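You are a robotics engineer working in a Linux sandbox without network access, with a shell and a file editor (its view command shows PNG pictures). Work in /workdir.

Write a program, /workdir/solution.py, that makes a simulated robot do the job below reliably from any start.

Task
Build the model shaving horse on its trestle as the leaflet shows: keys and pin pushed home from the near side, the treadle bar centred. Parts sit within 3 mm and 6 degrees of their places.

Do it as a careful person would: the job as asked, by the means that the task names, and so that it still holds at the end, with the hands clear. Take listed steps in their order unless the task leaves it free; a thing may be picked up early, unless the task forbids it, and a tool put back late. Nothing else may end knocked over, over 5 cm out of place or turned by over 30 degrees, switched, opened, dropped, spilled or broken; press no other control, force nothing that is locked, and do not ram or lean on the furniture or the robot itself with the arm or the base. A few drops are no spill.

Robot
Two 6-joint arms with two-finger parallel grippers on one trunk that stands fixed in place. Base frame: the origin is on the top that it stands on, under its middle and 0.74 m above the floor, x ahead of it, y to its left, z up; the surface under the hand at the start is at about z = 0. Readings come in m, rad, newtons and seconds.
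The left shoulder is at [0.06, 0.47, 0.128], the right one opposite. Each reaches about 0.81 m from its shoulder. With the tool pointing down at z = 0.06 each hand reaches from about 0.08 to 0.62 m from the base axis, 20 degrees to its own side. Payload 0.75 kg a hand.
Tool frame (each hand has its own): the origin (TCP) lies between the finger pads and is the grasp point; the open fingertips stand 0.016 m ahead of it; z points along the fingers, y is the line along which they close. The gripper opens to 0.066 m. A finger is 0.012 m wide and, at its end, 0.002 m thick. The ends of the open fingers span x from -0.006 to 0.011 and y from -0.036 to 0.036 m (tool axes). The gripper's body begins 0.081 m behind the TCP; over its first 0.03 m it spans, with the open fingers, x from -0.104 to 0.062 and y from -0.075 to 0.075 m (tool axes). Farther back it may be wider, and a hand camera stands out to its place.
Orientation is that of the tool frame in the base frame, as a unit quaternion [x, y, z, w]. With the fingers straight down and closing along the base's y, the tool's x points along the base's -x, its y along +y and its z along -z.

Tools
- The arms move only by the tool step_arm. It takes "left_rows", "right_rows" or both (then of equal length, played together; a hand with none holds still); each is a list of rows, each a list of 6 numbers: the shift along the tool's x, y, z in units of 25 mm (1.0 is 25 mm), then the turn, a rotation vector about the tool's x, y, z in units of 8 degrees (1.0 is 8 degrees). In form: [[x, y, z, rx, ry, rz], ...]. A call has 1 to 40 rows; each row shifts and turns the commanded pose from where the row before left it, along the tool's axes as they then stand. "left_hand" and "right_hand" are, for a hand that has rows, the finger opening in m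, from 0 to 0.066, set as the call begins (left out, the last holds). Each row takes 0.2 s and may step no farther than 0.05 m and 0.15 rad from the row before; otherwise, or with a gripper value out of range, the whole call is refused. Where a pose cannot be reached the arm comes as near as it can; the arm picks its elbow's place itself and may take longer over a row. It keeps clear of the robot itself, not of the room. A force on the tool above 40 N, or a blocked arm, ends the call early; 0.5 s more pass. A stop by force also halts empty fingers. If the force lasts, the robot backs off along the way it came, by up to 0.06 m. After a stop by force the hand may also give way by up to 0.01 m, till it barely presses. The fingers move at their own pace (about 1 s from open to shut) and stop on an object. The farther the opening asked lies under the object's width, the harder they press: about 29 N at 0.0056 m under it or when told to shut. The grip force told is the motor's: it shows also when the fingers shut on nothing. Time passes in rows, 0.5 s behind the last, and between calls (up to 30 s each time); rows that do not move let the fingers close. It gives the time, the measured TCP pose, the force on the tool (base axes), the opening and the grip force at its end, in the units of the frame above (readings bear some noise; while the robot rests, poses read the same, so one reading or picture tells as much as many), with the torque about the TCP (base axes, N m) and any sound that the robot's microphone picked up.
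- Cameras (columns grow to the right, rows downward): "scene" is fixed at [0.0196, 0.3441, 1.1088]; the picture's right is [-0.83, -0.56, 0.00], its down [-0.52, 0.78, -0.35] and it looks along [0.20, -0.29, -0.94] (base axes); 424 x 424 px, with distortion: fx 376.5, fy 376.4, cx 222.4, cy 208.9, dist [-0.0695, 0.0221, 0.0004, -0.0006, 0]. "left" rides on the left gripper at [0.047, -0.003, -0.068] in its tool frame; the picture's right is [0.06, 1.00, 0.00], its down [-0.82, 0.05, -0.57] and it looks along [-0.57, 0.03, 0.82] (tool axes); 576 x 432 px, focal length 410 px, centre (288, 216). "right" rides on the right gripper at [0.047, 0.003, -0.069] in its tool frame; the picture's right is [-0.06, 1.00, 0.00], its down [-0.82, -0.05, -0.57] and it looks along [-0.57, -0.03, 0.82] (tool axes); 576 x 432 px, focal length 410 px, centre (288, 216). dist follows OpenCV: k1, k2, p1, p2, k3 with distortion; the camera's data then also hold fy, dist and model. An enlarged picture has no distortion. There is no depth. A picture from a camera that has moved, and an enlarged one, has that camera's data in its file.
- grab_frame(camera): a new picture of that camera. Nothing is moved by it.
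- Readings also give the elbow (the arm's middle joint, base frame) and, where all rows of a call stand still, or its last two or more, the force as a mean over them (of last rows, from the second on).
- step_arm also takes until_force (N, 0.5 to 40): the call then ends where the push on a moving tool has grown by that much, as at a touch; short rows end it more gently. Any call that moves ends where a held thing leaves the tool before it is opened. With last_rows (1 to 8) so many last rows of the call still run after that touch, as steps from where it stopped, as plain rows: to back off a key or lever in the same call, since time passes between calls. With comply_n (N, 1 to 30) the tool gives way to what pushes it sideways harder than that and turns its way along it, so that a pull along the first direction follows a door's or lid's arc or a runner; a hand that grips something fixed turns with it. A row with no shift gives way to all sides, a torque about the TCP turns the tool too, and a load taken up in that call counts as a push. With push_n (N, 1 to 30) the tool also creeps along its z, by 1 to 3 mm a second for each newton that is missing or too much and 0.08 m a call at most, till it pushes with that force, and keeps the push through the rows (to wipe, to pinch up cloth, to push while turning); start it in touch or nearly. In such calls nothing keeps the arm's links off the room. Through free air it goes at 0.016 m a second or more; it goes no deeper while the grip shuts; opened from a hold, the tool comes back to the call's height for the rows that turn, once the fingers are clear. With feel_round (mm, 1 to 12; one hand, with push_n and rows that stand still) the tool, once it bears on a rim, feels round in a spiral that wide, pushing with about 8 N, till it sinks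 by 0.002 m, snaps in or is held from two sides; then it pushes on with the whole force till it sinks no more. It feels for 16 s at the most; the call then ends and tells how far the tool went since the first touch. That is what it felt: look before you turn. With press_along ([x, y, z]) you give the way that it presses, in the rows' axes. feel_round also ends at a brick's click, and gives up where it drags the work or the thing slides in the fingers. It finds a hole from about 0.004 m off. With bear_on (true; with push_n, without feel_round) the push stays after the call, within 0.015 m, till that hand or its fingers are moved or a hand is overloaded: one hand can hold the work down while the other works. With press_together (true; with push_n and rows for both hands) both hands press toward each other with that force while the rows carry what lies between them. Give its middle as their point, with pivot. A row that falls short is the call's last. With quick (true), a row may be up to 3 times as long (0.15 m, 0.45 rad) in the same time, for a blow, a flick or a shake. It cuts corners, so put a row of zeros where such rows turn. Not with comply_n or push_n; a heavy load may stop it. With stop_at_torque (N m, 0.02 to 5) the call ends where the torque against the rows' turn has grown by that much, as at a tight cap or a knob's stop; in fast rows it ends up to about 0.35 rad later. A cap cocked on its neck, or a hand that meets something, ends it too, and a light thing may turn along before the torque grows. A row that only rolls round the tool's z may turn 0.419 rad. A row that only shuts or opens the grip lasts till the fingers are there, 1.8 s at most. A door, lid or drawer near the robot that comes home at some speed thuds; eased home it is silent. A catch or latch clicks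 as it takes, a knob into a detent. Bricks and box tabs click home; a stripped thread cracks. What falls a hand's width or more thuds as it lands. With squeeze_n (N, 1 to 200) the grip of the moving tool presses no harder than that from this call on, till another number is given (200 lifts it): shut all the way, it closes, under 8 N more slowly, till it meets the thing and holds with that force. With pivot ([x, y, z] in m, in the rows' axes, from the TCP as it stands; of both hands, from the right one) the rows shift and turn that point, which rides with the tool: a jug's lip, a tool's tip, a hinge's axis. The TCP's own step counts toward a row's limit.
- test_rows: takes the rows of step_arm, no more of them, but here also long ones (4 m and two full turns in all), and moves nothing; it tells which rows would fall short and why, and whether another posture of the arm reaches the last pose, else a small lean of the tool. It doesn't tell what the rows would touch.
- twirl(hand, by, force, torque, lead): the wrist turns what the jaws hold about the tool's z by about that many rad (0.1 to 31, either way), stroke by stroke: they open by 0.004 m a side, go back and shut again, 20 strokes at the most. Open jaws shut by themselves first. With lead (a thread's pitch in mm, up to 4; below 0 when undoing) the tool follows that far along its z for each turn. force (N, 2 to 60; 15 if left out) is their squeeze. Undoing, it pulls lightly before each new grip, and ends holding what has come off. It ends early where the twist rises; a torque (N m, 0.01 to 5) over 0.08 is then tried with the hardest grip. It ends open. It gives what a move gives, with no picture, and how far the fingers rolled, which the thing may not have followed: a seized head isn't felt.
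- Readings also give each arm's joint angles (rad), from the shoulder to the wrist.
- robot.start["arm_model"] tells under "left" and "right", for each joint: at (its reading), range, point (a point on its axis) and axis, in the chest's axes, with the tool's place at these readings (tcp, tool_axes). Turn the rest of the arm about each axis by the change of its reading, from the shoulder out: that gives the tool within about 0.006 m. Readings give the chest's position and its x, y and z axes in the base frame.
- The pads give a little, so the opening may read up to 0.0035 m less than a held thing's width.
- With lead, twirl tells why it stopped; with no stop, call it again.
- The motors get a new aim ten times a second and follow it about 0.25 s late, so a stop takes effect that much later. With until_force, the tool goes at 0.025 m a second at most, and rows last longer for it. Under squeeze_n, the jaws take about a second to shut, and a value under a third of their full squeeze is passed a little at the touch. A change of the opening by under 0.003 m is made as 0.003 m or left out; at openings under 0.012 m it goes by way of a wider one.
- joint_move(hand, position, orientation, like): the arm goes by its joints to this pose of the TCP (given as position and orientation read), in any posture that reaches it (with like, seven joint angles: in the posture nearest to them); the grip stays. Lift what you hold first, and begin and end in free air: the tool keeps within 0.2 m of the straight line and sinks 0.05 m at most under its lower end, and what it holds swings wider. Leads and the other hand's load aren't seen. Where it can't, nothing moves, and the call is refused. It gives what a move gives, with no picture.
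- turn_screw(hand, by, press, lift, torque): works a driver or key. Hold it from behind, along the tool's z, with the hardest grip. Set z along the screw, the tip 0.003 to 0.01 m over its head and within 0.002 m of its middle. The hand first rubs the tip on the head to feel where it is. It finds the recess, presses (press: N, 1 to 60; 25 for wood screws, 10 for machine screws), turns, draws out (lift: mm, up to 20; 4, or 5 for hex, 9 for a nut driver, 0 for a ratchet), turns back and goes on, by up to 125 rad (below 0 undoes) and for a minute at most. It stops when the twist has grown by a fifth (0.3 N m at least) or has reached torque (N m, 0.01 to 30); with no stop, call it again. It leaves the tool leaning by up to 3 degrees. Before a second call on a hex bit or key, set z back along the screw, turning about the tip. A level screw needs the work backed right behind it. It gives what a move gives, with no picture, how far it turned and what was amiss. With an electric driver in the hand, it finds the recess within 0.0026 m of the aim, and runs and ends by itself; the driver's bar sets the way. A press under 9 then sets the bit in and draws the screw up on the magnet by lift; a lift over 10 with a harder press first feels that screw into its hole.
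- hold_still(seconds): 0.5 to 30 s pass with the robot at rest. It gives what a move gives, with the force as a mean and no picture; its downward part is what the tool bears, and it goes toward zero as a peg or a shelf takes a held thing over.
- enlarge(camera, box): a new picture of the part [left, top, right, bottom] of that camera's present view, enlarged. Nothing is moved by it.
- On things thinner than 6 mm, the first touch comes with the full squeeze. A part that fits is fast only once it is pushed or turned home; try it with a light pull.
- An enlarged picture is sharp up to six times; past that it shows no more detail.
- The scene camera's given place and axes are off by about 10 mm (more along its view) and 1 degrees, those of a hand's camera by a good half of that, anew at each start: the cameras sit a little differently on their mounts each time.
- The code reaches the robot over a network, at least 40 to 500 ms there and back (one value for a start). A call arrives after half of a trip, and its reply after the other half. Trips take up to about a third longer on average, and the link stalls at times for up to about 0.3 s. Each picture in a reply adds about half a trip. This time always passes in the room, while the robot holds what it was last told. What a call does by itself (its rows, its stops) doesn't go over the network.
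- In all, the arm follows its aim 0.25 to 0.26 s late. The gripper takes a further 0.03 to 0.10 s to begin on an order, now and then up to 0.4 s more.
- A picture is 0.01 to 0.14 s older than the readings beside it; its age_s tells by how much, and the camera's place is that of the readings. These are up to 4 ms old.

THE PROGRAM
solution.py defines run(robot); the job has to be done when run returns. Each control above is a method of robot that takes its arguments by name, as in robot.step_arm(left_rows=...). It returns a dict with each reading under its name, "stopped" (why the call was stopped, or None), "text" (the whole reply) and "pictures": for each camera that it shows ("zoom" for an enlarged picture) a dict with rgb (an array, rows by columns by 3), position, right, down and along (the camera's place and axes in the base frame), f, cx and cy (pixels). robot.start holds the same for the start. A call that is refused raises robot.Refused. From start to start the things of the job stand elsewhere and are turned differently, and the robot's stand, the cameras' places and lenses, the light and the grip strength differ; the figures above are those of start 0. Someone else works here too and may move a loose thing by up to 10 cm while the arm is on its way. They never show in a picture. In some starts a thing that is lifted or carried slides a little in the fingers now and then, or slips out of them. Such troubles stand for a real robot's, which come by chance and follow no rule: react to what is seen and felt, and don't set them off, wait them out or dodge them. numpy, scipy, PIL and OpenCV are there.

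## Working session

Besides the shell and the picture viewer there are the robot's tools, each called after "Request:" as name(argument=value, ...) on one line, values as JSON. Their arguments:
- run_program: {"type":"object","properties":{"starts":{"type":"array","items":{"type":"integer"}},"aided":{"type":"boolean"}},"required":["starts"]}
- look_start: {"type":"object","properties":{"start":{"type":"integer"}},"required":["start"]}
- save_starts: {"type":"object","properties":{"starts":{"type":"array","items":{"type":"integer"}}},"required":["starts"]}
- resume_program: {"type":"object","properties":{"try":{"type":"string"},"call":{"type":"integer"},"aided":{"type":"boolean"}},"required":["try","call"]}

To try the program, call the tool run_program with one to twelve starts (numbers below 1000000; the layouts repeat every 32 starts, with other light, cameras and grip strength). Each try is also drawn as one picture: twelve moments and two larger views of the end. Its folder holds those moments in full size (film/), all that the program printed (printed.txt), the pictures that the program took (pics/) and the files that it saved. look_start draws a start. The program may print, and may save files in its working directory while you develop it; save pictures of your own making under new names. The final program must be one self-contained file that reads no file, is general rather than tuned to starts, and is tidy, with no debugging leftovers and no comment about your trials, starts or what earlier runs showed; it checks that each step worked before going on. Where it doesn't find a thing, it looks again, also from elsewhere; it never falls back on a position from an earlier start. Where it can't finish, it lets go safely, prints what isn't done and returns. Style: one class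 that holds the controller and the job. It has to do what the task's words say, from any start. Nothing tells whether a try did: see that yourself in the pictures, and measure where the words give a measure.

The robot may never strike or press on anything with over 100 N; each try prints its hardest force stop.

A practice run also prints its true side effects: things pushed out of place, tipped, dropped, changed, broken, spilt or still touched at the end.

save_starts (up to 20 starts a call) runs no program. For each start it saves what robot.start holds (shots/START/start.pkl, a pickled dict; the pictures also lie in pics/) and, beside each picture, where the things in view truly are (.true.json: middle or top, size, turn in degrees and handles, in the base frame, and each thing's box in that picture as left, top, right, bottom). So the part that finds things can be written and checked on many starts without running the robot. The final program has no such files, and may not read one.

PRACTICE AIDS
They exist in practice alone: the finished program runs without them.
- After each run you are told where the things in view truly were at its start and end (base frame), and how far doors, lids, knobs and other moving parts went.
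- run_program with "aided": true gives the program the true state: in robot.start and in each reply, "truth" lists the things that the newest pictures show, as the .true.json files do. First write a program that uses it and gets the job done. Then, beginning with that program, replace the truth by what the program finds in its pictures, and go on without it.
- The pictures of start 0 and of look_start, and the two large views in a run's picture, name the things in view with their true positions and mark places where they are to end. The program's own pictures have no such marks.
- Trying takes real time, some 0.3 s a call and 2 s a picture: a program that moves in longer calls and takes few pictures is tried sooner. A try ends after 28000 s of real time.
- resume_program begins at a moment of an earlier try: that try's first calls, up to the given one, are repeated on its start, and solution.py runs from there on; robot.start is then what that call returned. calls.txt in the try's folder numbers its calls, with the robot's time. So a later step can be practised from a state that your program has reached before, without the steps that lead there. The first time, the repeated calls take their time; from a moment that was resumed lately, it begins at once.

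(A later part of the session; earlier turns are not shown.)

```bash
cd /workdir && ./tr 029 | head -60; ls runs/029_start3 runs/029_start3/ov | head -90; cat dev/hook.py
```

```text
727 [343.  25.] -84.0 riser[-155  0 136]0/1 riser[-94  1 136]0/1 bridge[-69  0 147]0/1 lever[-34  1 116]-1/0 key[-154  -8 164]0/5 key[-93  1 162]0/5
782 [343.  25.] -84.0 riser[-155  0 136]0/0 riser[-94  1 136]0/0 bridge[-70  1 147]1/1 lever[-35  1 116]0/1 pin[-34 -2 146]1/89 key[-155  -9 163]1/5 key[-94  1 162]1/5
857 [325.  20.] -79.0 riser[-155  1 136]-1/0 riser[-95  0 136]-1/1 bridge[-70 -1 147]-1/1 lever[-35 -0 116]0/2 pin[-35 -13 147]0/89 bar[-34 -48 40]-177/95 key[-156  -9 163]-3/6 key[-95 -1 162]-1/3
866 [325.  20.] -79.0 riser[-155  1 136]-1/0 riser[-95  0 136]-1/0 bridge[-70  0 147]-1/1 lever[-35  1 116]0/1 pin[-35 -12 146]0/89 bar[-35 -49 40]-177/95 key[-155  -8 164]-1/5 key[-95  0 162]-1/5
870 [325.  20.] -79.0 riser[-155  1 136]-1/0 riser[-95  0 136]-1/0 bridge[-70  0 147]-1/1 lever[-35  1 116]0/1 pin[-35 -12 146]0/89 bar[-35 -49 40]-177/95 key[-155  -8 164]-1/5 key[-95  0 162]-1/5
874 [325.  20.] -79.0 riser[-155  1 136]-1/0 riser[-95  0 136]-1/0 bridge[-70  0 147]-1/1 lever[-35  1 116]0/1 pin[-35 -12 146]0/89 bar[-35 -49 40]-177/95 key[-155  -8 164]-1/5 key[-95  0 162]-1/5
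878 [325.  20.] -79.0 riser[-155  1 136]-1/0 riser[-95  0 136]-1/0 bridge[-70  0 147]-1/1 lever[-35  1 116]0/1 pin[-35 -12 146]0/89 bar[-35 -49 40]-177/95 key[-155  -8 164]-1/5 key[-95  0 162]-1/5
882 [325.  20.] -79.0 riser[-155  1 136]-1/0 riser[-95  0 136]-1/0 bridge[-70  0 147]-1/1 lever[-35  1 116]0/1 pin[-35 -12 146]0/89 bar[-35 -49 40]-177/95 key[-155  -8 164]-1/5 key[-95  0 162]-1/5
886 [325.  20.] -79.0 riser[-155  1 136]-1/0 riser[-95  0 136]-1/0 bridge[-70  0 147]-1/1 lever[-35  1 116]0/1 pin[-35 -12 146]0/89 bar[-35 -49 40]-177/95 key[-155  -8 164]-1/5 key[-95  0 162]-1/5
890 [325.  20.] -79.0 riser[-155  1 136]-1/0 riser[-95  0 136]-1/0 bridge[-70  0 147]-1/1 lever[-35  1 116]0/1 pin[-35 -12 146]0/89 bar[-35 -49 40]-177/95 key[-155  -8 164]-1/5 key[-95  0 162]-1/5
894 [325.  20.] -79.0 riser[-155  1 136]-1/0 riser[-95  0 136]-1/0 bridge[-70  0 147]-1/1 lever[-35  1 116]0/1 pin[-35 -12 146]0/89 bar[-35 -49 40]-177/95 key[-155  -8 164]-1/5 key[-95  0 162]-1/5
898 [325.  20.] -79.0 riser[-155  1 136]-1/0 riser[-95  0 136]-1/0 bridge[-70  0 147]-1/1 lever[-35  1 116]0/1 pin[-35 -12 146]0/89 bar[-35 -49 40]-177/95 key[-155  -8 164]-1/5 key[-95  0 162]-1/5
902 [325.  20.] -79.0 riser[-155  1 136]-1/0 riser[-95  0 136]-1/0 bridge[-70  0 147]-1/1 lever[-35  1 116]0/1 pin[-35 -12 146]0/89 bar[-35 -49 40]-177/95 key[-155  -8 164]-1/5 key[-95  0 162]-1/5
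runs/029_start3:
calls.txt
film
film.png
log.txt
moves.pkl
ov
pics
printed.txt
solution.py
start.pkl
state727.pkl
state782.pkl
state857.pkl
state866.pkl
state870.pkl
state874.pkl
state878.pkl
state882.pkl
state886.pkl
state890.pkl
state894.pkl
state898.pkl
state902.pkl
truth727.pkl
truth782.pkl
truth857.pkl
truth866.pkl
truth870.pkl
truth874.pkl
truth878.pkl
truth882.pkl
truth886.pkl
truth890.pkl
truth894.pkl
truth898.pkl
truth902.pkl

runs/029_start3/ov:
001_loc.jpg
002_loc.jpg
003_loc.jpg
004_loc.jpg
005_grip.jpg
006_all.jpg
007_all.jpg
008_all.jpg
009_all.jpg
010_grip.jpg
011_all.jpg
012_all.jpg
013_all.jpg
014_all.jpg
015_grip.jpg
016_all.jpg
017_all.jpg
018_dep.jpg
019_loc.jpg
020_loc.jpg
021_loc.jpg
022_grip.jpg
023_cam.jpg
024_all.jpg
025_all.jpg
026_all.jpg
027_all.jpg
028_all.jpg
029_all.jpg
030_all.jpg
031_grip.jpg
032_all.jpg
033_grip.jpg
034_all.jpg
035_grip.jpg
036_all.jpg
037_grip.jpg
038_all.jpg
039_grip.jpg
040_all.jpg
041_cam.jpg
042_cam.jpg
043_loc.jpg
044_loc.jpg
045_loc.jpg
046_loc.jpg
047_loc.jpg
048_loc.jpg
049_loc.jpg
050_loc.jpg
051_loc.jpg
"""Dev harness: logs, saves overlays and checkpoints around the real solution code."""
import sys,os,io,glob,time,pickle,traceback
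import numpy as np
def install(G,opts):
    B=G['HorseBuilder']; cv2=G['cv2']; MM=.001; DEG=np.pi/180
    np.set_printoptions(precision=1,suppress=True,linewidth=200)
    S=type('S',(),dict(n=opts.get('n0',0),t0=time.time(),depth=0,log=None,truth=[],k=0,last=None,views=0))
    def P(*a):
        if S.log is None: S.log=open('log.txt','w')
        print(f'[{S.n} {time.time()-S.t0:.0f}s]'+' '*S.depth,*a,file=S.log); S.log.flush()
    class Spy:
        def __init__(s,r): s._r=r; s.start=r.start; s.Refused=r.Refused
        def __getattr__(s,n):
            def f(**k):
                r=getattr(s._r,n)(**k); S.n+=1
                if r.get('truth'): S.truth=r['truth']
                if r.get('stopped'): P('STOP',r['stopped'])
                for l in r.get('text','').split('\n'):
                    if any(w in l for w in('reach','leant','sound','heard','microphone')): P('TEXT',l[:220])
                return r
            return f
    def overlay(view,items,others=()):
        im=view.rgb.copy()
        for i,(m,f) in enumerate(items):
            e=G['visible_edges'](view,m,f,[x for j,x in enumerate(items) if j!=i]+list(others),pitch=3)
            q=np.round(e.pixels).astype(int); im[q[:,1],q[:,0]]=(0,255,255) if i==len(items)-1 else (255,0,255)
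        return im
    bf=G['best_fit']
    def best_fit(views,bodies,others=(),*a,**k):
        r=bf(views,bodies,others,*a,**k); S.last=r; S.args=(views,bodies,others); return r
    G['best_fit']=best_fit
    def shot(name):
        r=S.last; views,bodies,others=S.args; os.makedirs('ov',exist_ok=True); S.k+=1
        ims=[overlay(v,[(b.model,f) for b,f in zip(bodies,r.frames)],others) for v in r.views]
        h=max(i.shape[0] for i in ims); ims=[np.pad(i,((0,h-i.shape[0]),(0,0),(0,0))) for i in ims]
        cv2.imwrite(f'ov/{S.k:03d}_{name}.jpg',np.concatenate(ims,1)[...,::-1],[1,92]); return f'#{S.k}'
    me=G['mouth_excess']
    def mouth(view,face):
        r=me(view,face); P(f'MOUTH {r/MM:.2f} eye {view.frame[:3,3]} face {face[:3,3]}',shot('mouth'))
        pickle.dump(dict(rgb=view.rgb,frame=view.frame,focal=view.focal,centre=view.centre,size=view.size,face=face,truth=S.truth),open(f'mouth{S.n}.pkl','wb')); return r
    G['mouth_excess']=mouth
    def fshot(s,t,vs):
        o=s.solids([t]); r=G['fit'](vs,[G['body'](t.kind.model,t.frame,G['freedom'](t.frame[:3,3],1e-5,1e-5))],o,2)
        S.last=r; S.args=(vs,[G['body'](t.kind.model,t.frame)],o); return shot('dep')+f' sh {r.share:.2f} hits {r.hits[:,0].round()}'
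    def tw(a,b): t=G['twist_between'](a,b); return f'{t[:3]/MM}{t[3:]/DEG}'
    def brief(x):
        if hasattr(x,'drawn'): return x.name[0].upper()
        if hasattr(x,'state'): return f'{x.kind.name}:{x.state}'+('' if x.frame is None else f'@{x.frame[:3,3]*100}')
        if isinstance(x,(int,float,str,np.floating)): return f'{x:.4g}' if not isinstance(x,str) else x
        return ''
    def wrap(name,after=None,enter=False):
        f=getattr(B,name)
        def g(self,*a,**k):
            if enter: P('>',name,*[b for b in map(brief,a) if b])
            pre={x.name:(self.tool(x),getattr(x,'grip',None)) for x in self.arms}
            S.depth+=enter; t=time.time()
            try: r=f(self,*a,**k)
            finally: S.depth-=enter
            m=after(self,r,pre,*a) if after else ''
            if m is not None: P('<' if enter else '-',name,r if isinstance(r,(bool,np.bool_)) else '',m,f'({time.time()-t:.0f}s)' if time.time()-t>6 else '')
            return r
        setattr(B,name,g)
    for n in('explore','search','inspect','pick','put_down','insert','release','build'): wrap(n,enter=True)
    wrap('check',lambda s,r,p,t,*a:f'{brief(t)} depth {t.depth/MM:.1f}')
    for n in('pinch','examine'): wrap(n,enter=True)
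    wrap('squeeze',lambda s,r,p,a:f'gap {a.gap/MM:.1f}')
    wrap('find_depth',lambda s,r,p,t,vs:f'{fshot(s,t,vs)} depth {t.depth/MM:.1f}')
    wrap('find',lambda s,r,p,t,v:brief(t))
    wrap('travel',lambda s,r,p,a,*x:None if r else brief(a))
    wrap('watch',lambda s,r,p,a,*x:None if r else brief(a))
    wrap('look_on',lambda s,r,p,a,t,f,ps:f'eye {((s.tool(s.other(a))@s.other(a).mount)[:3,3]-f)*100}')
    wrap('learn_arms',lambda s,r,p,*a:f'{s.trestle.frame[:2,3]*100} {G["yaw_of"](s.trestle.frame)/DEG:.1f}')
    wrap('find_walls',lambda s,r,p,*a:f'{s.walls*100}')
    wrap('locate',lambda s,r,p,t,v,f:f'{shot("loc")} sh {r.share:.2f} col {r.colour:.2f} m {r.merit:.0f} d {tw(f,r.frames[0])} arm {tw(s.tool(v.arm),r.fix@s.tool(v.arm))}')
    wrap('fit_grip',lambda s,r,p,a,v,*x:None if a.grip is p[a.name][1] and S.last.share>.6 else f'sh {S.last.share:.2f} gap {a.gap*1000:.1f} {tw(p[a.name][1],a.grip)}'+shot("grip"))
    wrap('fit_load',lambda s,r,p,a,v:None if S.last.share>.72 and G['gap_between'](p[a.name][0],s.tool(a))[0]<.001 else f'sh {S.last.share:.2f} {tw(p[a.name][0],s.tool(a))}')
    wrap('fit_camera',lambda s,r,p,v,*x:f'{brief(v.arm)} {shot("cam") if S.last.share<0.6 or opts.get("all") else ""} sh {S.last.share:.2f} {tw(p[v.arm.name][0],s.tool(v.arm))}')
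    wrap('fit_all',lambda s,r,p,t,vs,*a:None if t.state!='held' and r else f'{shot("all")} sh {S.last.share:.2f}/{S.last.shares[-1]:.2f} hits {S.last.hits[:,-1].round()}{S.last.hits[:,:-1].sum(1).round()} arm {tw(p[vs[0].arm.name][0],s.tool(vs[0].arm))}')
    wrap('glide',lambda s,r,p,a,t,*x:f'{brief(a)} by {(t[:3,3]-p[a.name][0][:3,3])/MM} left {tw(s.tool(a),t)}')
    wrap('approach',lambda s,r,p,a,t,*x:f'{brief(a)} left {tw(s.tool(a),t)}')
    def prog(s,r,p,t):
        w=s.on_way(t.stroke,r[0]); K=s.trestle.frame[:3,:3].T
        return f'depth {r[0]/MM:.1f} off {K@(G["place"](t.frame,t.kind.tip)-G["place"](w,t.kind.tip))/MM} ang {K@G["twist_between"](w,t.frame)[3:]/DEG}'
    wrap('progress',prog)
    def plan(s,r,p,t,*a):
        if not np.isfinite(r.cost): return brief(t)+' NONE'
        T=t.frame@r.grip.tools[0]
        return f'{brief(t)} {brief(r.arm)} cost {r.cost:.1f} at {r.grip.tools[0][:3,3]/MM} z {T[:3,2]} w {r.grip.widths[0]/MM:.0f} '+(f'side {r.stroke.side} end {r.stroke.end/MM:.0f}' if r.stroke else 'relay')
    wrap('plan',plan); wrap('plan_onward',plan)
    fo=B.follow; S.moves=[]
    def follow(self,arm,postures,*a,**k):
        j0=arm.joints; r=fo(self,arm,postures,*a,**k)
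        S.moves.append(dict(n=S.n,arm=arm.name,by=sys._getframe(1).f_code.co_name,j0=j0,j=arm.joints,aim=arm.aim,way=arm.way,cmd=arm.aim-self.lag(arm,arm.aim),slack=arm.slack,load=arm.load.kind.name if arm.load else '',depth=getattr(arm.load,'depth',0),stop=r,path=np.array(postures)[-6:]))
        return r
    B.follow=follow
    kinds={k.name:k for k in G['KIT']}
    class Pk(pickle.Pickler):
        def persistent_id(s,o):
            if isinstance(o,G['Record']) and hasattr(o,'rests'): return o.name
    class Un(pickle.Unpickler):
        def persistent_load(s,n): return kinds[n]
    adv=B.advance
    def advance(self,number):
        step=G['LEAFLET_STEPS'][number-1]
        S.n0=S.n; self.robot.hold_still(seconds=0.5)
        if S.truth: pickle.dump(S.truth,open(f'truth{S.n}.pkl','wb'))
        Pk(open(f'state{S.n}.pkl','wb')).dump({k:v for k,v in vars(self).items() if k!='robot'}); P('=== checkpoint',S.n,step.kind.name)
        if os.path.exists('/tmp/stop') or number>opts.get('upto',99): raise KeyboardInterrupt
        return adv(self,number)
    B.advance=advance
    def run(robot):
        spy=Spy(robot); os.environ['OMP_NUM_THREADS']='1'; cv2.setNumThreads(1)
        try:
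            if opts.get('state'):
                e=B.__new__(B); vars(e).update(Un(open(opts['state'],'rb')).load()); e.robot=spy
                pics=Un(open(os.path.dirname(opts['state'])+'/start.pkl','rb')).load(); spy.start=pics
                pickle.dump(pics,open('start.pkl','wb'))
                B.explore=lambda s:True
                for t in e.things: t.pinches=getattr(t,'pinches',0)
                for a in e.arms: a.slack=getattr(a,'slack',np.zeros((2,6)))
                if 'built' in vars(e):
                    old=vars(e).pop('built'); e.trestle.state='built'; e.parts=old+[None]*(13-len(old))
                    for t in old[1:]: t.stroke=G['Record'](side=1,home=0,end=0.0); t.depth=0.0
                for t,st in zip(e.parts[1:],G['LEAFLET_STEPS']):
                    if t is not None and getattr(t,'stroke',None): t.stroke.step=st
            else:
                pickle.dump(robot.start,open('start.pkl','wb')); e=B(spy)
            if 'main' in opts: opts['main'](e,P,S)
            else: e.run()
        except KeyboardInterrupt: P('stopped')
        except Exception: P(traceback.format_exc()); print('CRASH')
        P('END'); pickle.dump(S.moves,open('moves.pkl','wb'))
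    G['run']=run; G['Un']=Un; S.G=G
```

```bash
cd /workdir && ./ov 029 2 30 32 34 36 38 40
```

```text
(no output)
```

View /tmp/m.png

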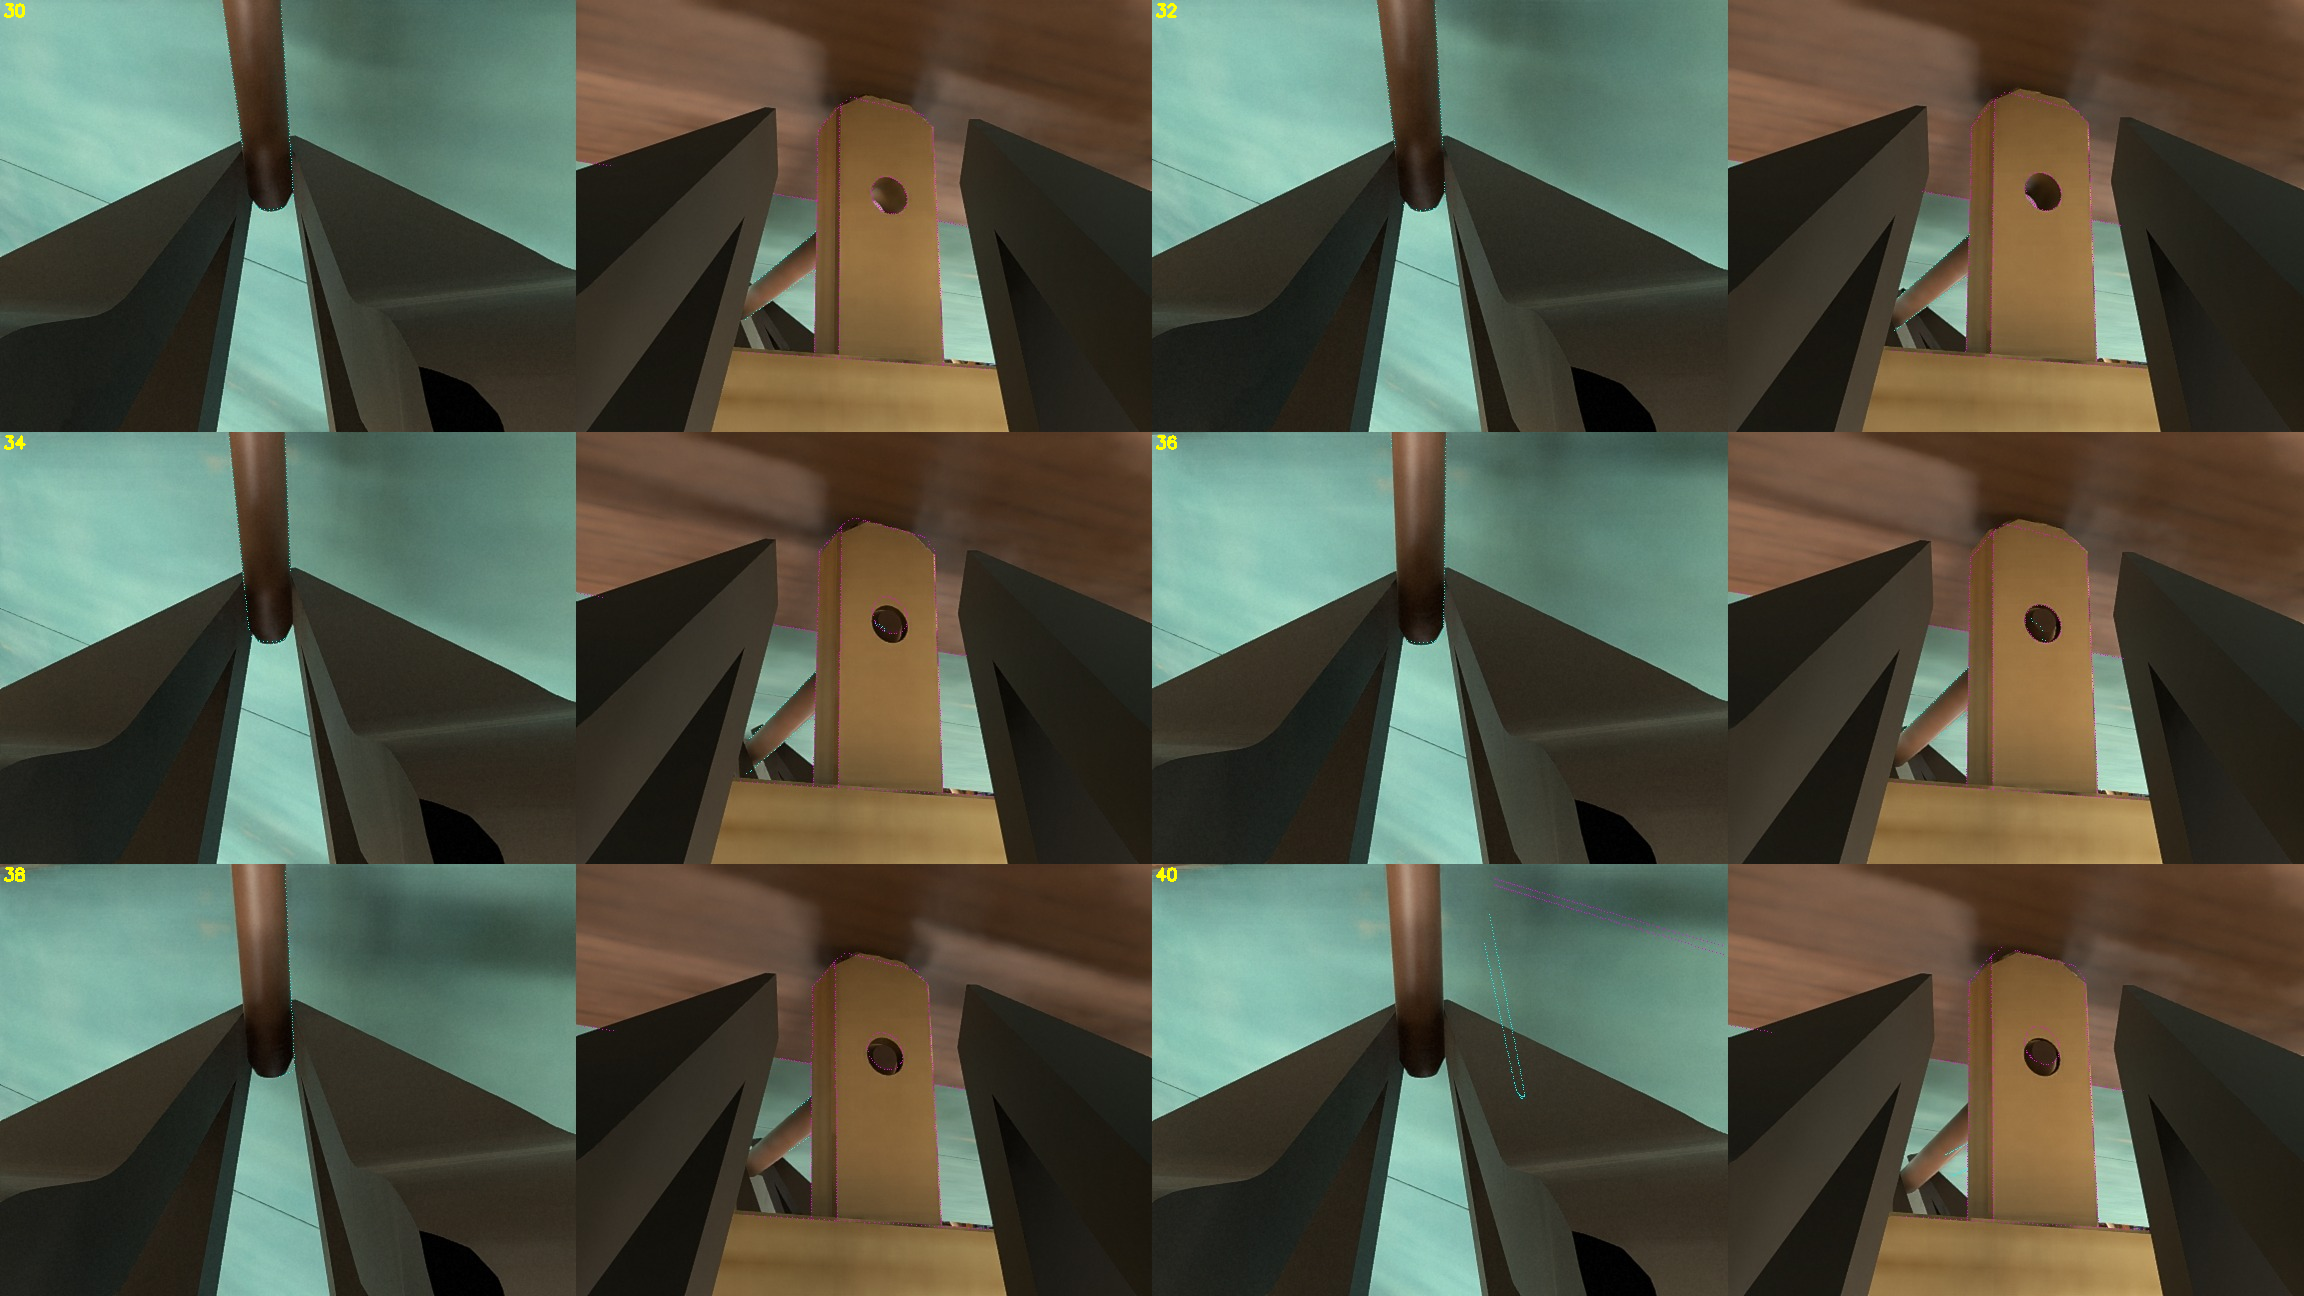

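```bash
cd /workdir && cat > /tmp/mv.py <<'E'
import pickle,sys,numpy as np
np.set_printoptions(precision=1,suppress=True,linewidth=220,sign=' ',formatter={'float':lambda x:f'{x:6.1f}'})
import glob
M=pickle.load(open(glob.glob(f'runs/{sys.argv[1]}_*/moves.pkl')[0],'rb'))
a,b=int(sys.argv[2]),int(sys.argv[3])
for m in M:
    if a<=m['n']<=b and (len(sys.argv)<5 or m['arm'][0]==sys.argv[4]):
        print(m['n'],m['arm'][0],m['by'][:5].ljust(5),'dq',(m['j']-m['j0'])*1e3,'w',''.join('+' if w>0 else '-' for w in m['way']),'q-cmd',(m['j']-m['cmd'])*1e3,'q-aim',(m['j']-m['aim'])*1e3)
        if m['by']=='travel': print('    q',np.array2string(m['j'],formatter={'float':lambda x:f'{x:.2f}'}))
E
python /tmp/mv.py 029 743 850 r
```

```text
745 r trave dq [ 959.9  774.1 -234.9  -93.8 -663.1 1284.0] w -+++-+ q-cmd [   3.6    1.0   -1.1  -12.4   11.8    5.5] q-aim [   3.4    8.9    0.9  -10.9    7.1   10.6]
    q [1.24 0.28 1.54 -0.03 0.75 1.22]
748 r appro dq [ -12.2    1.9   19.5   10.2  -52.9  -17.0] w -+-++- q-cmd [   2.0   -0.3   16.7   -5.8   -3.3    1.4] q-aim [  -0.1   -0.3    1.2    5.5   -1.3   -1.5]
749 r appro dq [ -10.8    6.0  -12.6    4.8    5.8  -10.0] w -+-++- q-cmd [   1.6   -1.2   15.3   -5.6   -1.7    6.6] q-aim [  -0.5   -1.1   -0.8    0.7    1.0    4.5]
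752 r appro dq [   1.2    4.4   -7.0    0.3    9.9   -9.0] w -+-++- q-cmd [   3.6    1.0   12.8  -11.4    1.4    8.6] q-aim [   1.8    1.6   -2.9   -5.5    3.5    3.1]
755 r glide dq [ -14.1   10.8  -16.7   13.0    5.6  -19.0] w -+-++- q-cmd [   5.5    0.6   13.4  -12.6    1.2   13.4] q-aim [   2.7    0.4   -0.8   -1.7    1.3    6.3]
758 r glide dq [ -19.8   10.8  -21.0   18.8   13.0  -32.0] w -+-++- q-cmd [   6.3   -0.4   13.2  -17.5    4.5   15.6] q-aim [   3.6   -0.6   -1.1   -6.6    4.6    8.5]
761 r glide dq [ -22.0   18.8  -32.3   28.3   18.2  -35.0] w -+-++- q-cmd [   5.2   -0.8   12.9  -15.2    2.3   12.9] q-aim [   2.5   -1.0   -1.4   -4.3    2.4    5.8]
764 r glide dq [ -23.6    7.8   -5.1   37.9  -18.7  -61.0] w -+-+-- q-cmd [   5.3   -0.3   10.4  -14.2   10.7   16.8] q-aim [   2.5   -0.5   -3.8   -3.4   -0.4    9.7]
767 r glide dq [ -16.7   25.0  -48.5    7.1   47.0  -15.0] w -+-++- q-cmd [   3.5   -3.4   15.1   -8.3   -4.8    5.8] q-aim [   0.7   -3.5    0.9    2.6   -4.7   -1.3]
770 r glide dq [ -19.2   18.7  -31.2   23.9   17.6  -27.0] w -+-++- q-cmd [   5.1   -3.2   12.4  -13.9    0.6   15.6] q-aim [   2.3   -3.3   -1.8   -3.0    0.7    8.5]
773 r glide dq [  -3.9   12.8  -20.9  -19.0   11.8   -3.0] w -+--++ q-cmd [   7.3   -5.2   14.2    1.0   -0.2    3.0] q-aim [   4.5   -5.4   -0.0   -0.4   -0.1   -1.4]
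776 r relax dq [   0.7    1.9   -5.0   -4.8    7.1    2.0] w -+--++ q-cmd [   3.5    2.1    9.3   -3.4    7.0    6.5] q-aim [   0.7    1.9   -5.0   -4.8    7.1    2.0]
777 r set_f dq [   0.9    0.2    0.3   -3.3   -2.8    1.0] w -+--++ q-cmd [   4.4    2.3    9.6   -6.7    4.1    7.5] q-aim [   1.7    2.1   -4.7   -8.1    4.2    3.0]
778 r relax dq [  -1.2    0.2   -0.3   -1.8   -0.3   -1.0] w -+--++ q-cmd [   1.5    0.4   13.9   -0.4   -0.4    3.5] q-aim [  -1.2    0.2   -0.3   -1.8   -0.3   -1.0]
779 r glide dq [  -1.6  -87.6   28.5   -4.1   66.6    3.0] w --+-+- q-cmd [   2.6   37.4   -6.3   -3.9    2.9    3.6] q-aim [  -0.2    8.4   -4.7   -5.3    3.0   -3.5]
784 r trave dq [-528.6 -525.8  558.1  -61.1  610.1 -1087.0] w -++-+- q-cmd [   5.9   -9.5   -1.6    1.2   -2.2    4.8] q-aim [   3.1   -9.7   -0.0   -0.3   -2.1   -2.3]
    q [0.57 -0.22 1.95 0.02 1.49 -0.09]
787 r trave dq [ -80.5  455.0 -128.8   11.6 -421.1  586.0] w -+-+-+ q-cmd [  -0.9   -5.3   12.2   -1.6    8.4   -5.4] q-aim [  -5.3    3.3   -2.1    9.3   -2.6   -9.8]
    q [0.49 0.24 1.83 0.03 1.07 0.49]
789 r appro dq [   2.8   23.7   19.1  -14.1  -43.0   12.0] w -+++-+ q-cmd [   1.5   -5.4   -5.0   -6.7   10.1    0.2] q-aim [   1.8    1.4   -3.5   -4.1    0.4    4.5]
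790 r glide dq [  -1.4   30.7   33.3    6.2  -66.9   -5.0] w -+++-- q-cmd [   1.6   -8.4    0.5   -4.9    3.0    6.8] q-aim [   0.9   -2.3    4.1    0.5   -6.9    0.9]
792 r appro dq [   1.7    8.9    1.1   -0.1   -6.7   -5.0] w -+++-- q-cmd [   1.9   -7.3   -0.0   -3.6    5.9    2.2] q-aim [   1.2   -1.2    3.5    1.8   -4.1   -3.7]
793 r squee dq [  -3.9    4.0    1.2    4.6   -3.5    0.0] w -+++-- q-cmd [  -2.1   -3.2    1.2    1.0    2.3    2.2] q-aim [  -3.3    3.4    2.7    5.5   -4.8   -1.4]
794 r squee dq [  -0.1    0.3    0.2   -0.0    0.0    0.0] w -+++-- q-cmd [  -2.1   -2.9    1.4    1.0    2.4    2.2] q-aim [  -3.4    3.7    2.9    5.5   -4.8   -1.4]
795 r glide dq [   0.3  -63.2  -61.3    0.1  130.9    2.0] w ---+++ q-cmd [  -1.5   32.1    4.3   -0.4    6.8   -2.0] q-aim [  -2.8   10.0   -9.0    4.1    8.0   -1.0]
797 r trave dq [-205.8 -727.8  -58.8   28.0  340.0 -568.0] w ---++- q-cmd [  -1.6   12.9   12.4    0.7   -0.2   -3.0] q-aim [  -2.9   -0.7   -0.8    5.2    0.9   -6.6]
    q [0.28 -0.49 1.76 0.06 1.42 -0.07]
801 r trave dq [ 925.2  927.8 -122.2  330.0 -748.4 -2223.0] w ++---- q-cmd [  -2.6    0.4   13.9  -13.1    4.1   13.3] q-aim [  -0.5    7.1    1.1  -14.4   -3.1   15.7]
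    q [1.21 0.44 1.64 0.39 0.67 -2.29]
804 r appro dq [   2.9   13.7    3.6  -18.2  -49.3   -4.0] w -+-++- q-cmd [   3.3   -4.8   16.0  -14.6   -7.3   10.1] q-aim [   3.4   -4.5    2.7  -14.6   -6.7   -1.7]
805 r appro dq [ -11.1   10.7  -12.3   12.4   16.1   -1.0] w -+-++- q-cmd [   4.1   -3.8   16.1  -19.3   -4.9   19.2] q-aim [   2.3   -0.1    1.4   -6.2    1.8    8.2]
806 r appro dq [  -4.3    3.7   -6.2   12.6    5.1  -20.0] w -+-++- q-cmd [   1.0   -0.2   10.6  -12.2    1.2    6.6] q-aim [  -2.0    3.6   -4.8    6.5    6.9  -11.8]
809 r appro dq [   0.8    0.1   11.8    5.2  -19.0    2.0] w -+-++- q-cmd [   2.1    3.4   14.5  -10.3   -4.8    1.9] q-aim [   0.2    5.0    2.9    2.5   -5.3   -5.9]
810 r appro dq [   2.0    0.5   -3.3   -5.3    3.2   12.0] w -+-++- q-cmd [   4.2    8.1   12.6  -14.3   -6.2    8.5] q-aim [   2.2    5.5   -0.3   -2.7   -2.1    6.1]
811 r appro dq [  -2.1   -0.5   -0.4    1.2    4.0  -12.0] w -+-++- q-cmd [   3.2   12.6   12.0  -14.5   -3.3    2.0] q-aim [   0.0    5.1   -0.8   -1.5    1.9   -5.9]
812 r appro dq [  -0.0   -0.2   -0.6    4.0    2.7    7.0] w -+-++- q-cmd [   3.2   16.6   11.1  -11.2    0.4    3.7] q-aim [   0.0    4.8   -1.3    2.5    4.6    1.1]
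815 r appro dq [   2.9   -0.8   -1.0   -7.0   -7.1   12.0] w -+-++- q-cmd [   6.4   19.4    7.9  -20.5   -0.7   16.1] q-aim [   3.3    3.8   -3.8   -8.0   -0.0   12.9]
816 r appro dq [  -1.1   -0.2    1.4    9.0   -2.8  -17.0] w -+-++- q-cmd [   7.1   21.5    6.8  -18.8   -3.4   10.7] q-aim [   2.2    3.6   -2.5    0.9   -2.8   -4.1]
817 r appro dq [  -1.4   -1.0    3.9   -6.8    0.2   10.0] w -+-++- q-cmd [   6.8   22.7    9.5  -25.2   -4.6   18.0] q-aim [   0.8    2.6    1.4   -5.9   -2.5    5.9]
818 r appro dq [   0.7   -0.9    2.1    7.7   -2.4   -7.0] w -+-++- q-cmd [   8.0   23.1   12.3  -22.8   -8.2   16.3] q-aim [   1.5    1.7    3.5    1.8   -4.9   -1.1]
821 r appro dq [  -5.5   -0.9   -2.4   14.1    5.0   -8.0] w -+-++- q-cmd [   3.2   24.3    9.3  -11.4   -4.5    7.9] q-aim [  -4.0    2.0   -1.5   12.3    2.9   -9.0]
824 r appro dq [  31.9   -6.9   20.7 -127.0  -57.2  131.0] w -+-++- q-cmd [   5.1   29.9    9.7  -19.3   -4.4   14.8] q-aim [   0.6    6.6   -0.3   -6.7    1.5    6.1]
825 r appro dq [  -0.4   -1.4    0.4   15.9   -4.0  -11.0] w -+-++- q-cmd [   5.0   34.5   10.0   -9.4   -7.6    9.3] q-aim [   0.2    5.3    0.1    9.2   -2.5   -4.9]
826 r appro dq [  -0.0   -2.4    0.7  -11.0    2.5    4.0] w -+-++- q-cmd [   5.1   34.8   10.7  -12.2   -6.3    9.3] q-aim [   0.2    2.8    0.8   -1.8    0.1   -0.9]
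827 r appro dq [   1.5   -1.5    1.1   -6.8    1.6   12.0] w -+-++- q-cmd [   6.7   33.4   12.3  -19.9   -4.7   20.9] q-aim [   1.6    1.4    1.9   -8.7    1.7   11.1]
830 r appro dq [  -3.8   -1.3    1.1   16.2    1.0  -25.0] w -+-++- q-cmd [   6.9   32.9   12.5  -20.9   -4.4   15.9] q-aim [   1.1    0.9    1.1   -1.8    1.1   -3.8]
831 r appro dq [  -2.5   -1.5    0.6    2.9    0.2    2.0] w -+-++- q-cmd [   4.9   31.4   13.6  -19.0   -3.6   15.5] q-aim [  -1.4   -0.6    1.8    1.0    1.3   -1.8]
832 r appro dq [   4.0   -0.8    2.2   -3.0   -7.7    0.0] w -+-++- q-cmd [   8.2   30.3   16.7  -21.5  -10.7   14.6] q-aim [   2.6   -1.4    3.9   -2.0   -6.4   -1.8]
835 r glide dq [ -14.7   -1.5  -14.6   11.9   13.5  -21.0] w -+-++- q-cmd [  10.3   20.1   18.4  -19.7   -8.8   15.4] q-aim [   3.4  -10.9    3.1    0.7    1.2   -0.1]
838 r glide dq [ -10.1    0.4  -17.0  -47.0    4.9   42.0] w -+--++ q-cmd [   6.6   10.5   17.6   -8.6   -5.4    6.7] q-aim [  -0.3  -20.5    2.2    3.0    4.7    7.6]
841 r glide dq [  30.0    2.8   -2.1 -137.8  -39.7  126.0] w ++---+ q-cmd [  14.7    4.5   19.8   -6.6    0.9   18.4] q-aim [  17.0  -26.5    4.4    5.0   -4.7   19.4]
844 r appro dq [  27.8   -0.1   39.6 -152.0  -58.3  129.0] w -+-++- q-cmd [   9.6   27.6   13.3  -33.3   -2.3   37.3] q-aim [   2.6   -3.4   -2.1  -12.8    7.7   21.8]
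847 r glide dq [ -14.4   -0.6  -34.1   59.9   61.2  -56.0] w -+-+-- q-cmd [  16.7   11.2   17.2  -19.8    3.2   24.7] q-aim [   9.8  -19.8    1.9    0.7   -2.4    9.2]
850 r glide dq [  -8.5   -7.4 -144.0  216.2  408.4 -534.0] w +-+--+ q-cmd [  -2.3   27.9   -1.5  -11.6    5.6   -1.0] q-aim [   0.0    0.0    0.0    0.0    0.0    0.0]
```

```bash
cd /workdir && grep -n -E "^ *(84[6-9]|85[01])\b" runs/029_start3/calls.txt | cut -c1-900; python - <<'E'
import pickle,numpy as np
np.set_printoptions(precision=3,suppress=True,linewidth=200)
M=pickle.load(open('runs/029_start3/moves.pkl','rb'))
for m in M:
    if m['n'] in (847,850): print(m['n'],m['j0'],m['j'],m['stop']); print(m['path'])
E
head -3 runs/029_start3/calls.txt | cut -c1-300; cat src/a_geometry.py | sed -n 1,110p
```

```text
846:846 1679.7 s enlarge
847:847 1682.0 s step_arm
848:848 1682.2 s grab_frame
849:849 1682.6 s enlarge
850:850 1686.4 s step_arm
851:851 1692.3 s step_arm
847 [ 1.253  0.446  1.665 -0.023  0.485 -1.932] [ 1.239  0.445  1.63   0.037  0.546 -1.988] None
[[ 1.247  0.455  1.636  0.016  0.55  -1.985]
 [ 1.241  0.458  1.633  0.023  0.549 -1.989]
 [ 1.235  0.462  1.631  0.03   0.549 -1.993]
 [ 1.229  0.465  1.628  0.036  0.549 -1.997]]
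850 [ 1.239  0.445  1.63   0.037  0.546 -1.988] [ 1.231  0.438  1.486  0.253  0.955 -2.522] stopped in row 8 (right hand): the held thing left the tool; the commanded pose is now the measured one
[[ 1.204  0.44   1.449  0.254  0.986 -2.561]
 [ 1.216  0.433  1.467  0.251  0.973 -2.544]
 [ 1.229  0.426  1.484  0.248  0.961 -2.524]]
1 0.9 s joint_move
2 1.9 s joint_move
3 5.6 s step_arm
"""Build the model shaving horse on its trestle.

Every part is found by matching its solid model to the hand cameras' pictures.
A held part and the place it goes to are measured in the same picture, so the
arms' own errors drop out before each fit is made.
"""
import functools
import itertools
from types import SimpleNamespace as Record

import cv2
import numpy as np
from scipy.linalg import block_diag
from scipy.optimize import least_squares
from scipy.spatial import ConvexHull
from scipy.spatial.distance import cdist
from scipy.spatial.transform import Rotation

MM = 0.001
DEG = np.pi / 180
X, Y, Z = np.eye(3)


# ---------------------------------------------------------------- poses

def pose(position=(0, 0, 0), rotation=np.eye(3)):
    """4 x 4 poses from positions and rotation matrices."""
    result = np.zeros(np.broadcast_shapes(np.shape(position)[:-1], rotation.shape[:-2]) + (4, 4))
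    result[..., :3, :3], result[..., :3, 3], result[..., 3, 3] = rotation, position, 1
    return result


def skew(v):
    return np.array([[0, -v[2], v[1]], [v[2], 0, -v[0]], [-v[1], v[0], 0]])


def turn(vector):
    """The rotation matrix of a rotation vector."""
    return cv2.Rodrigues(np.asarray(vector, float))[0]


def spin(axis, angles):
    """Rotation matrices about one axis."""
    angles, cross = np.asarray(angles)[..., None, None], skew(axis)
    return np.eye(3) + np.sin(angles) * cross + (1 - np.cos(angles)) * (cross @ cross)


def turn_vector(rotation):
    return Rotation.from_matrix(rotation).as_rotvec()


def inverse(frame):
    back = np.swapaxes(frame[..., :3, :3], -1, -2)
    return pose(-(back @ frame[..., :3, 3:])[..., 0], back)


def place(frame, points):
    """Points of a frame in outer axes; a stack of frames gives a stack of point sets."""
    origin = frame[:3, 3] if frame.ndim == 2 else frame[..., None, :3, 3]
    return np.asarray(points, float) @ np.swapaxes(frame[..., :3, :3], -1, -2) + origin


def flat_pose(x, y, yaw, z=0.0):
    return pose((x, y, z), spin(Z, yaw))


def yaw_of(frame):
    return np.arctan2(frame[1, 0], frame[0, 0])


def wrap(angle):
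    return (angle + np.pi) % (2 * np.pi) - np.pi


def unit(vectors):
    vectors = np.asarray(vectors, float)
    return vectors / (np.linalg.norm(vectors, axis=-1, keepdims=True) + 1e-12)


def shifted(frame, shift):
    return pose(frame[..., :3, 3] + shift, frame[..., :3, :3])


def gap_between(a, b):
    """Distance and angle between two poses."""
    twist = twist_between(a, b)
    return np.linalg.norm(twist[..., :3], axis=-1), np.linalg.norm(twist[..., 3:], axis=-1)


def nudged(frame, twist):
    """The pose moved by a shift and a turn about its own origin, both in outer axes."""
    return pose(frame[:3, 3] + twist[:3], turn(twist[3:]) @ frame[:3, :3])


def twist_between(start, end):
    turned = turn_vector(end[..., :3, :3] @ np.swapaxes(start[..., :3, :3], -1, -2))
    return np.concatenate([end[..., :3, 3] - start[..., :3, 3], turned], -1)


def turned(axis, degrees):
    return pose(rotation=spin(axis, np.multiply(degrees, DEG)))


def at(x=0.0, y=0.0, z=0.0):
    """A shift given in mm."""
    return pose(np.array([x, y, z]) * MM)


# ---------------------------------------------------------------- solid models (drawn in mm)
```

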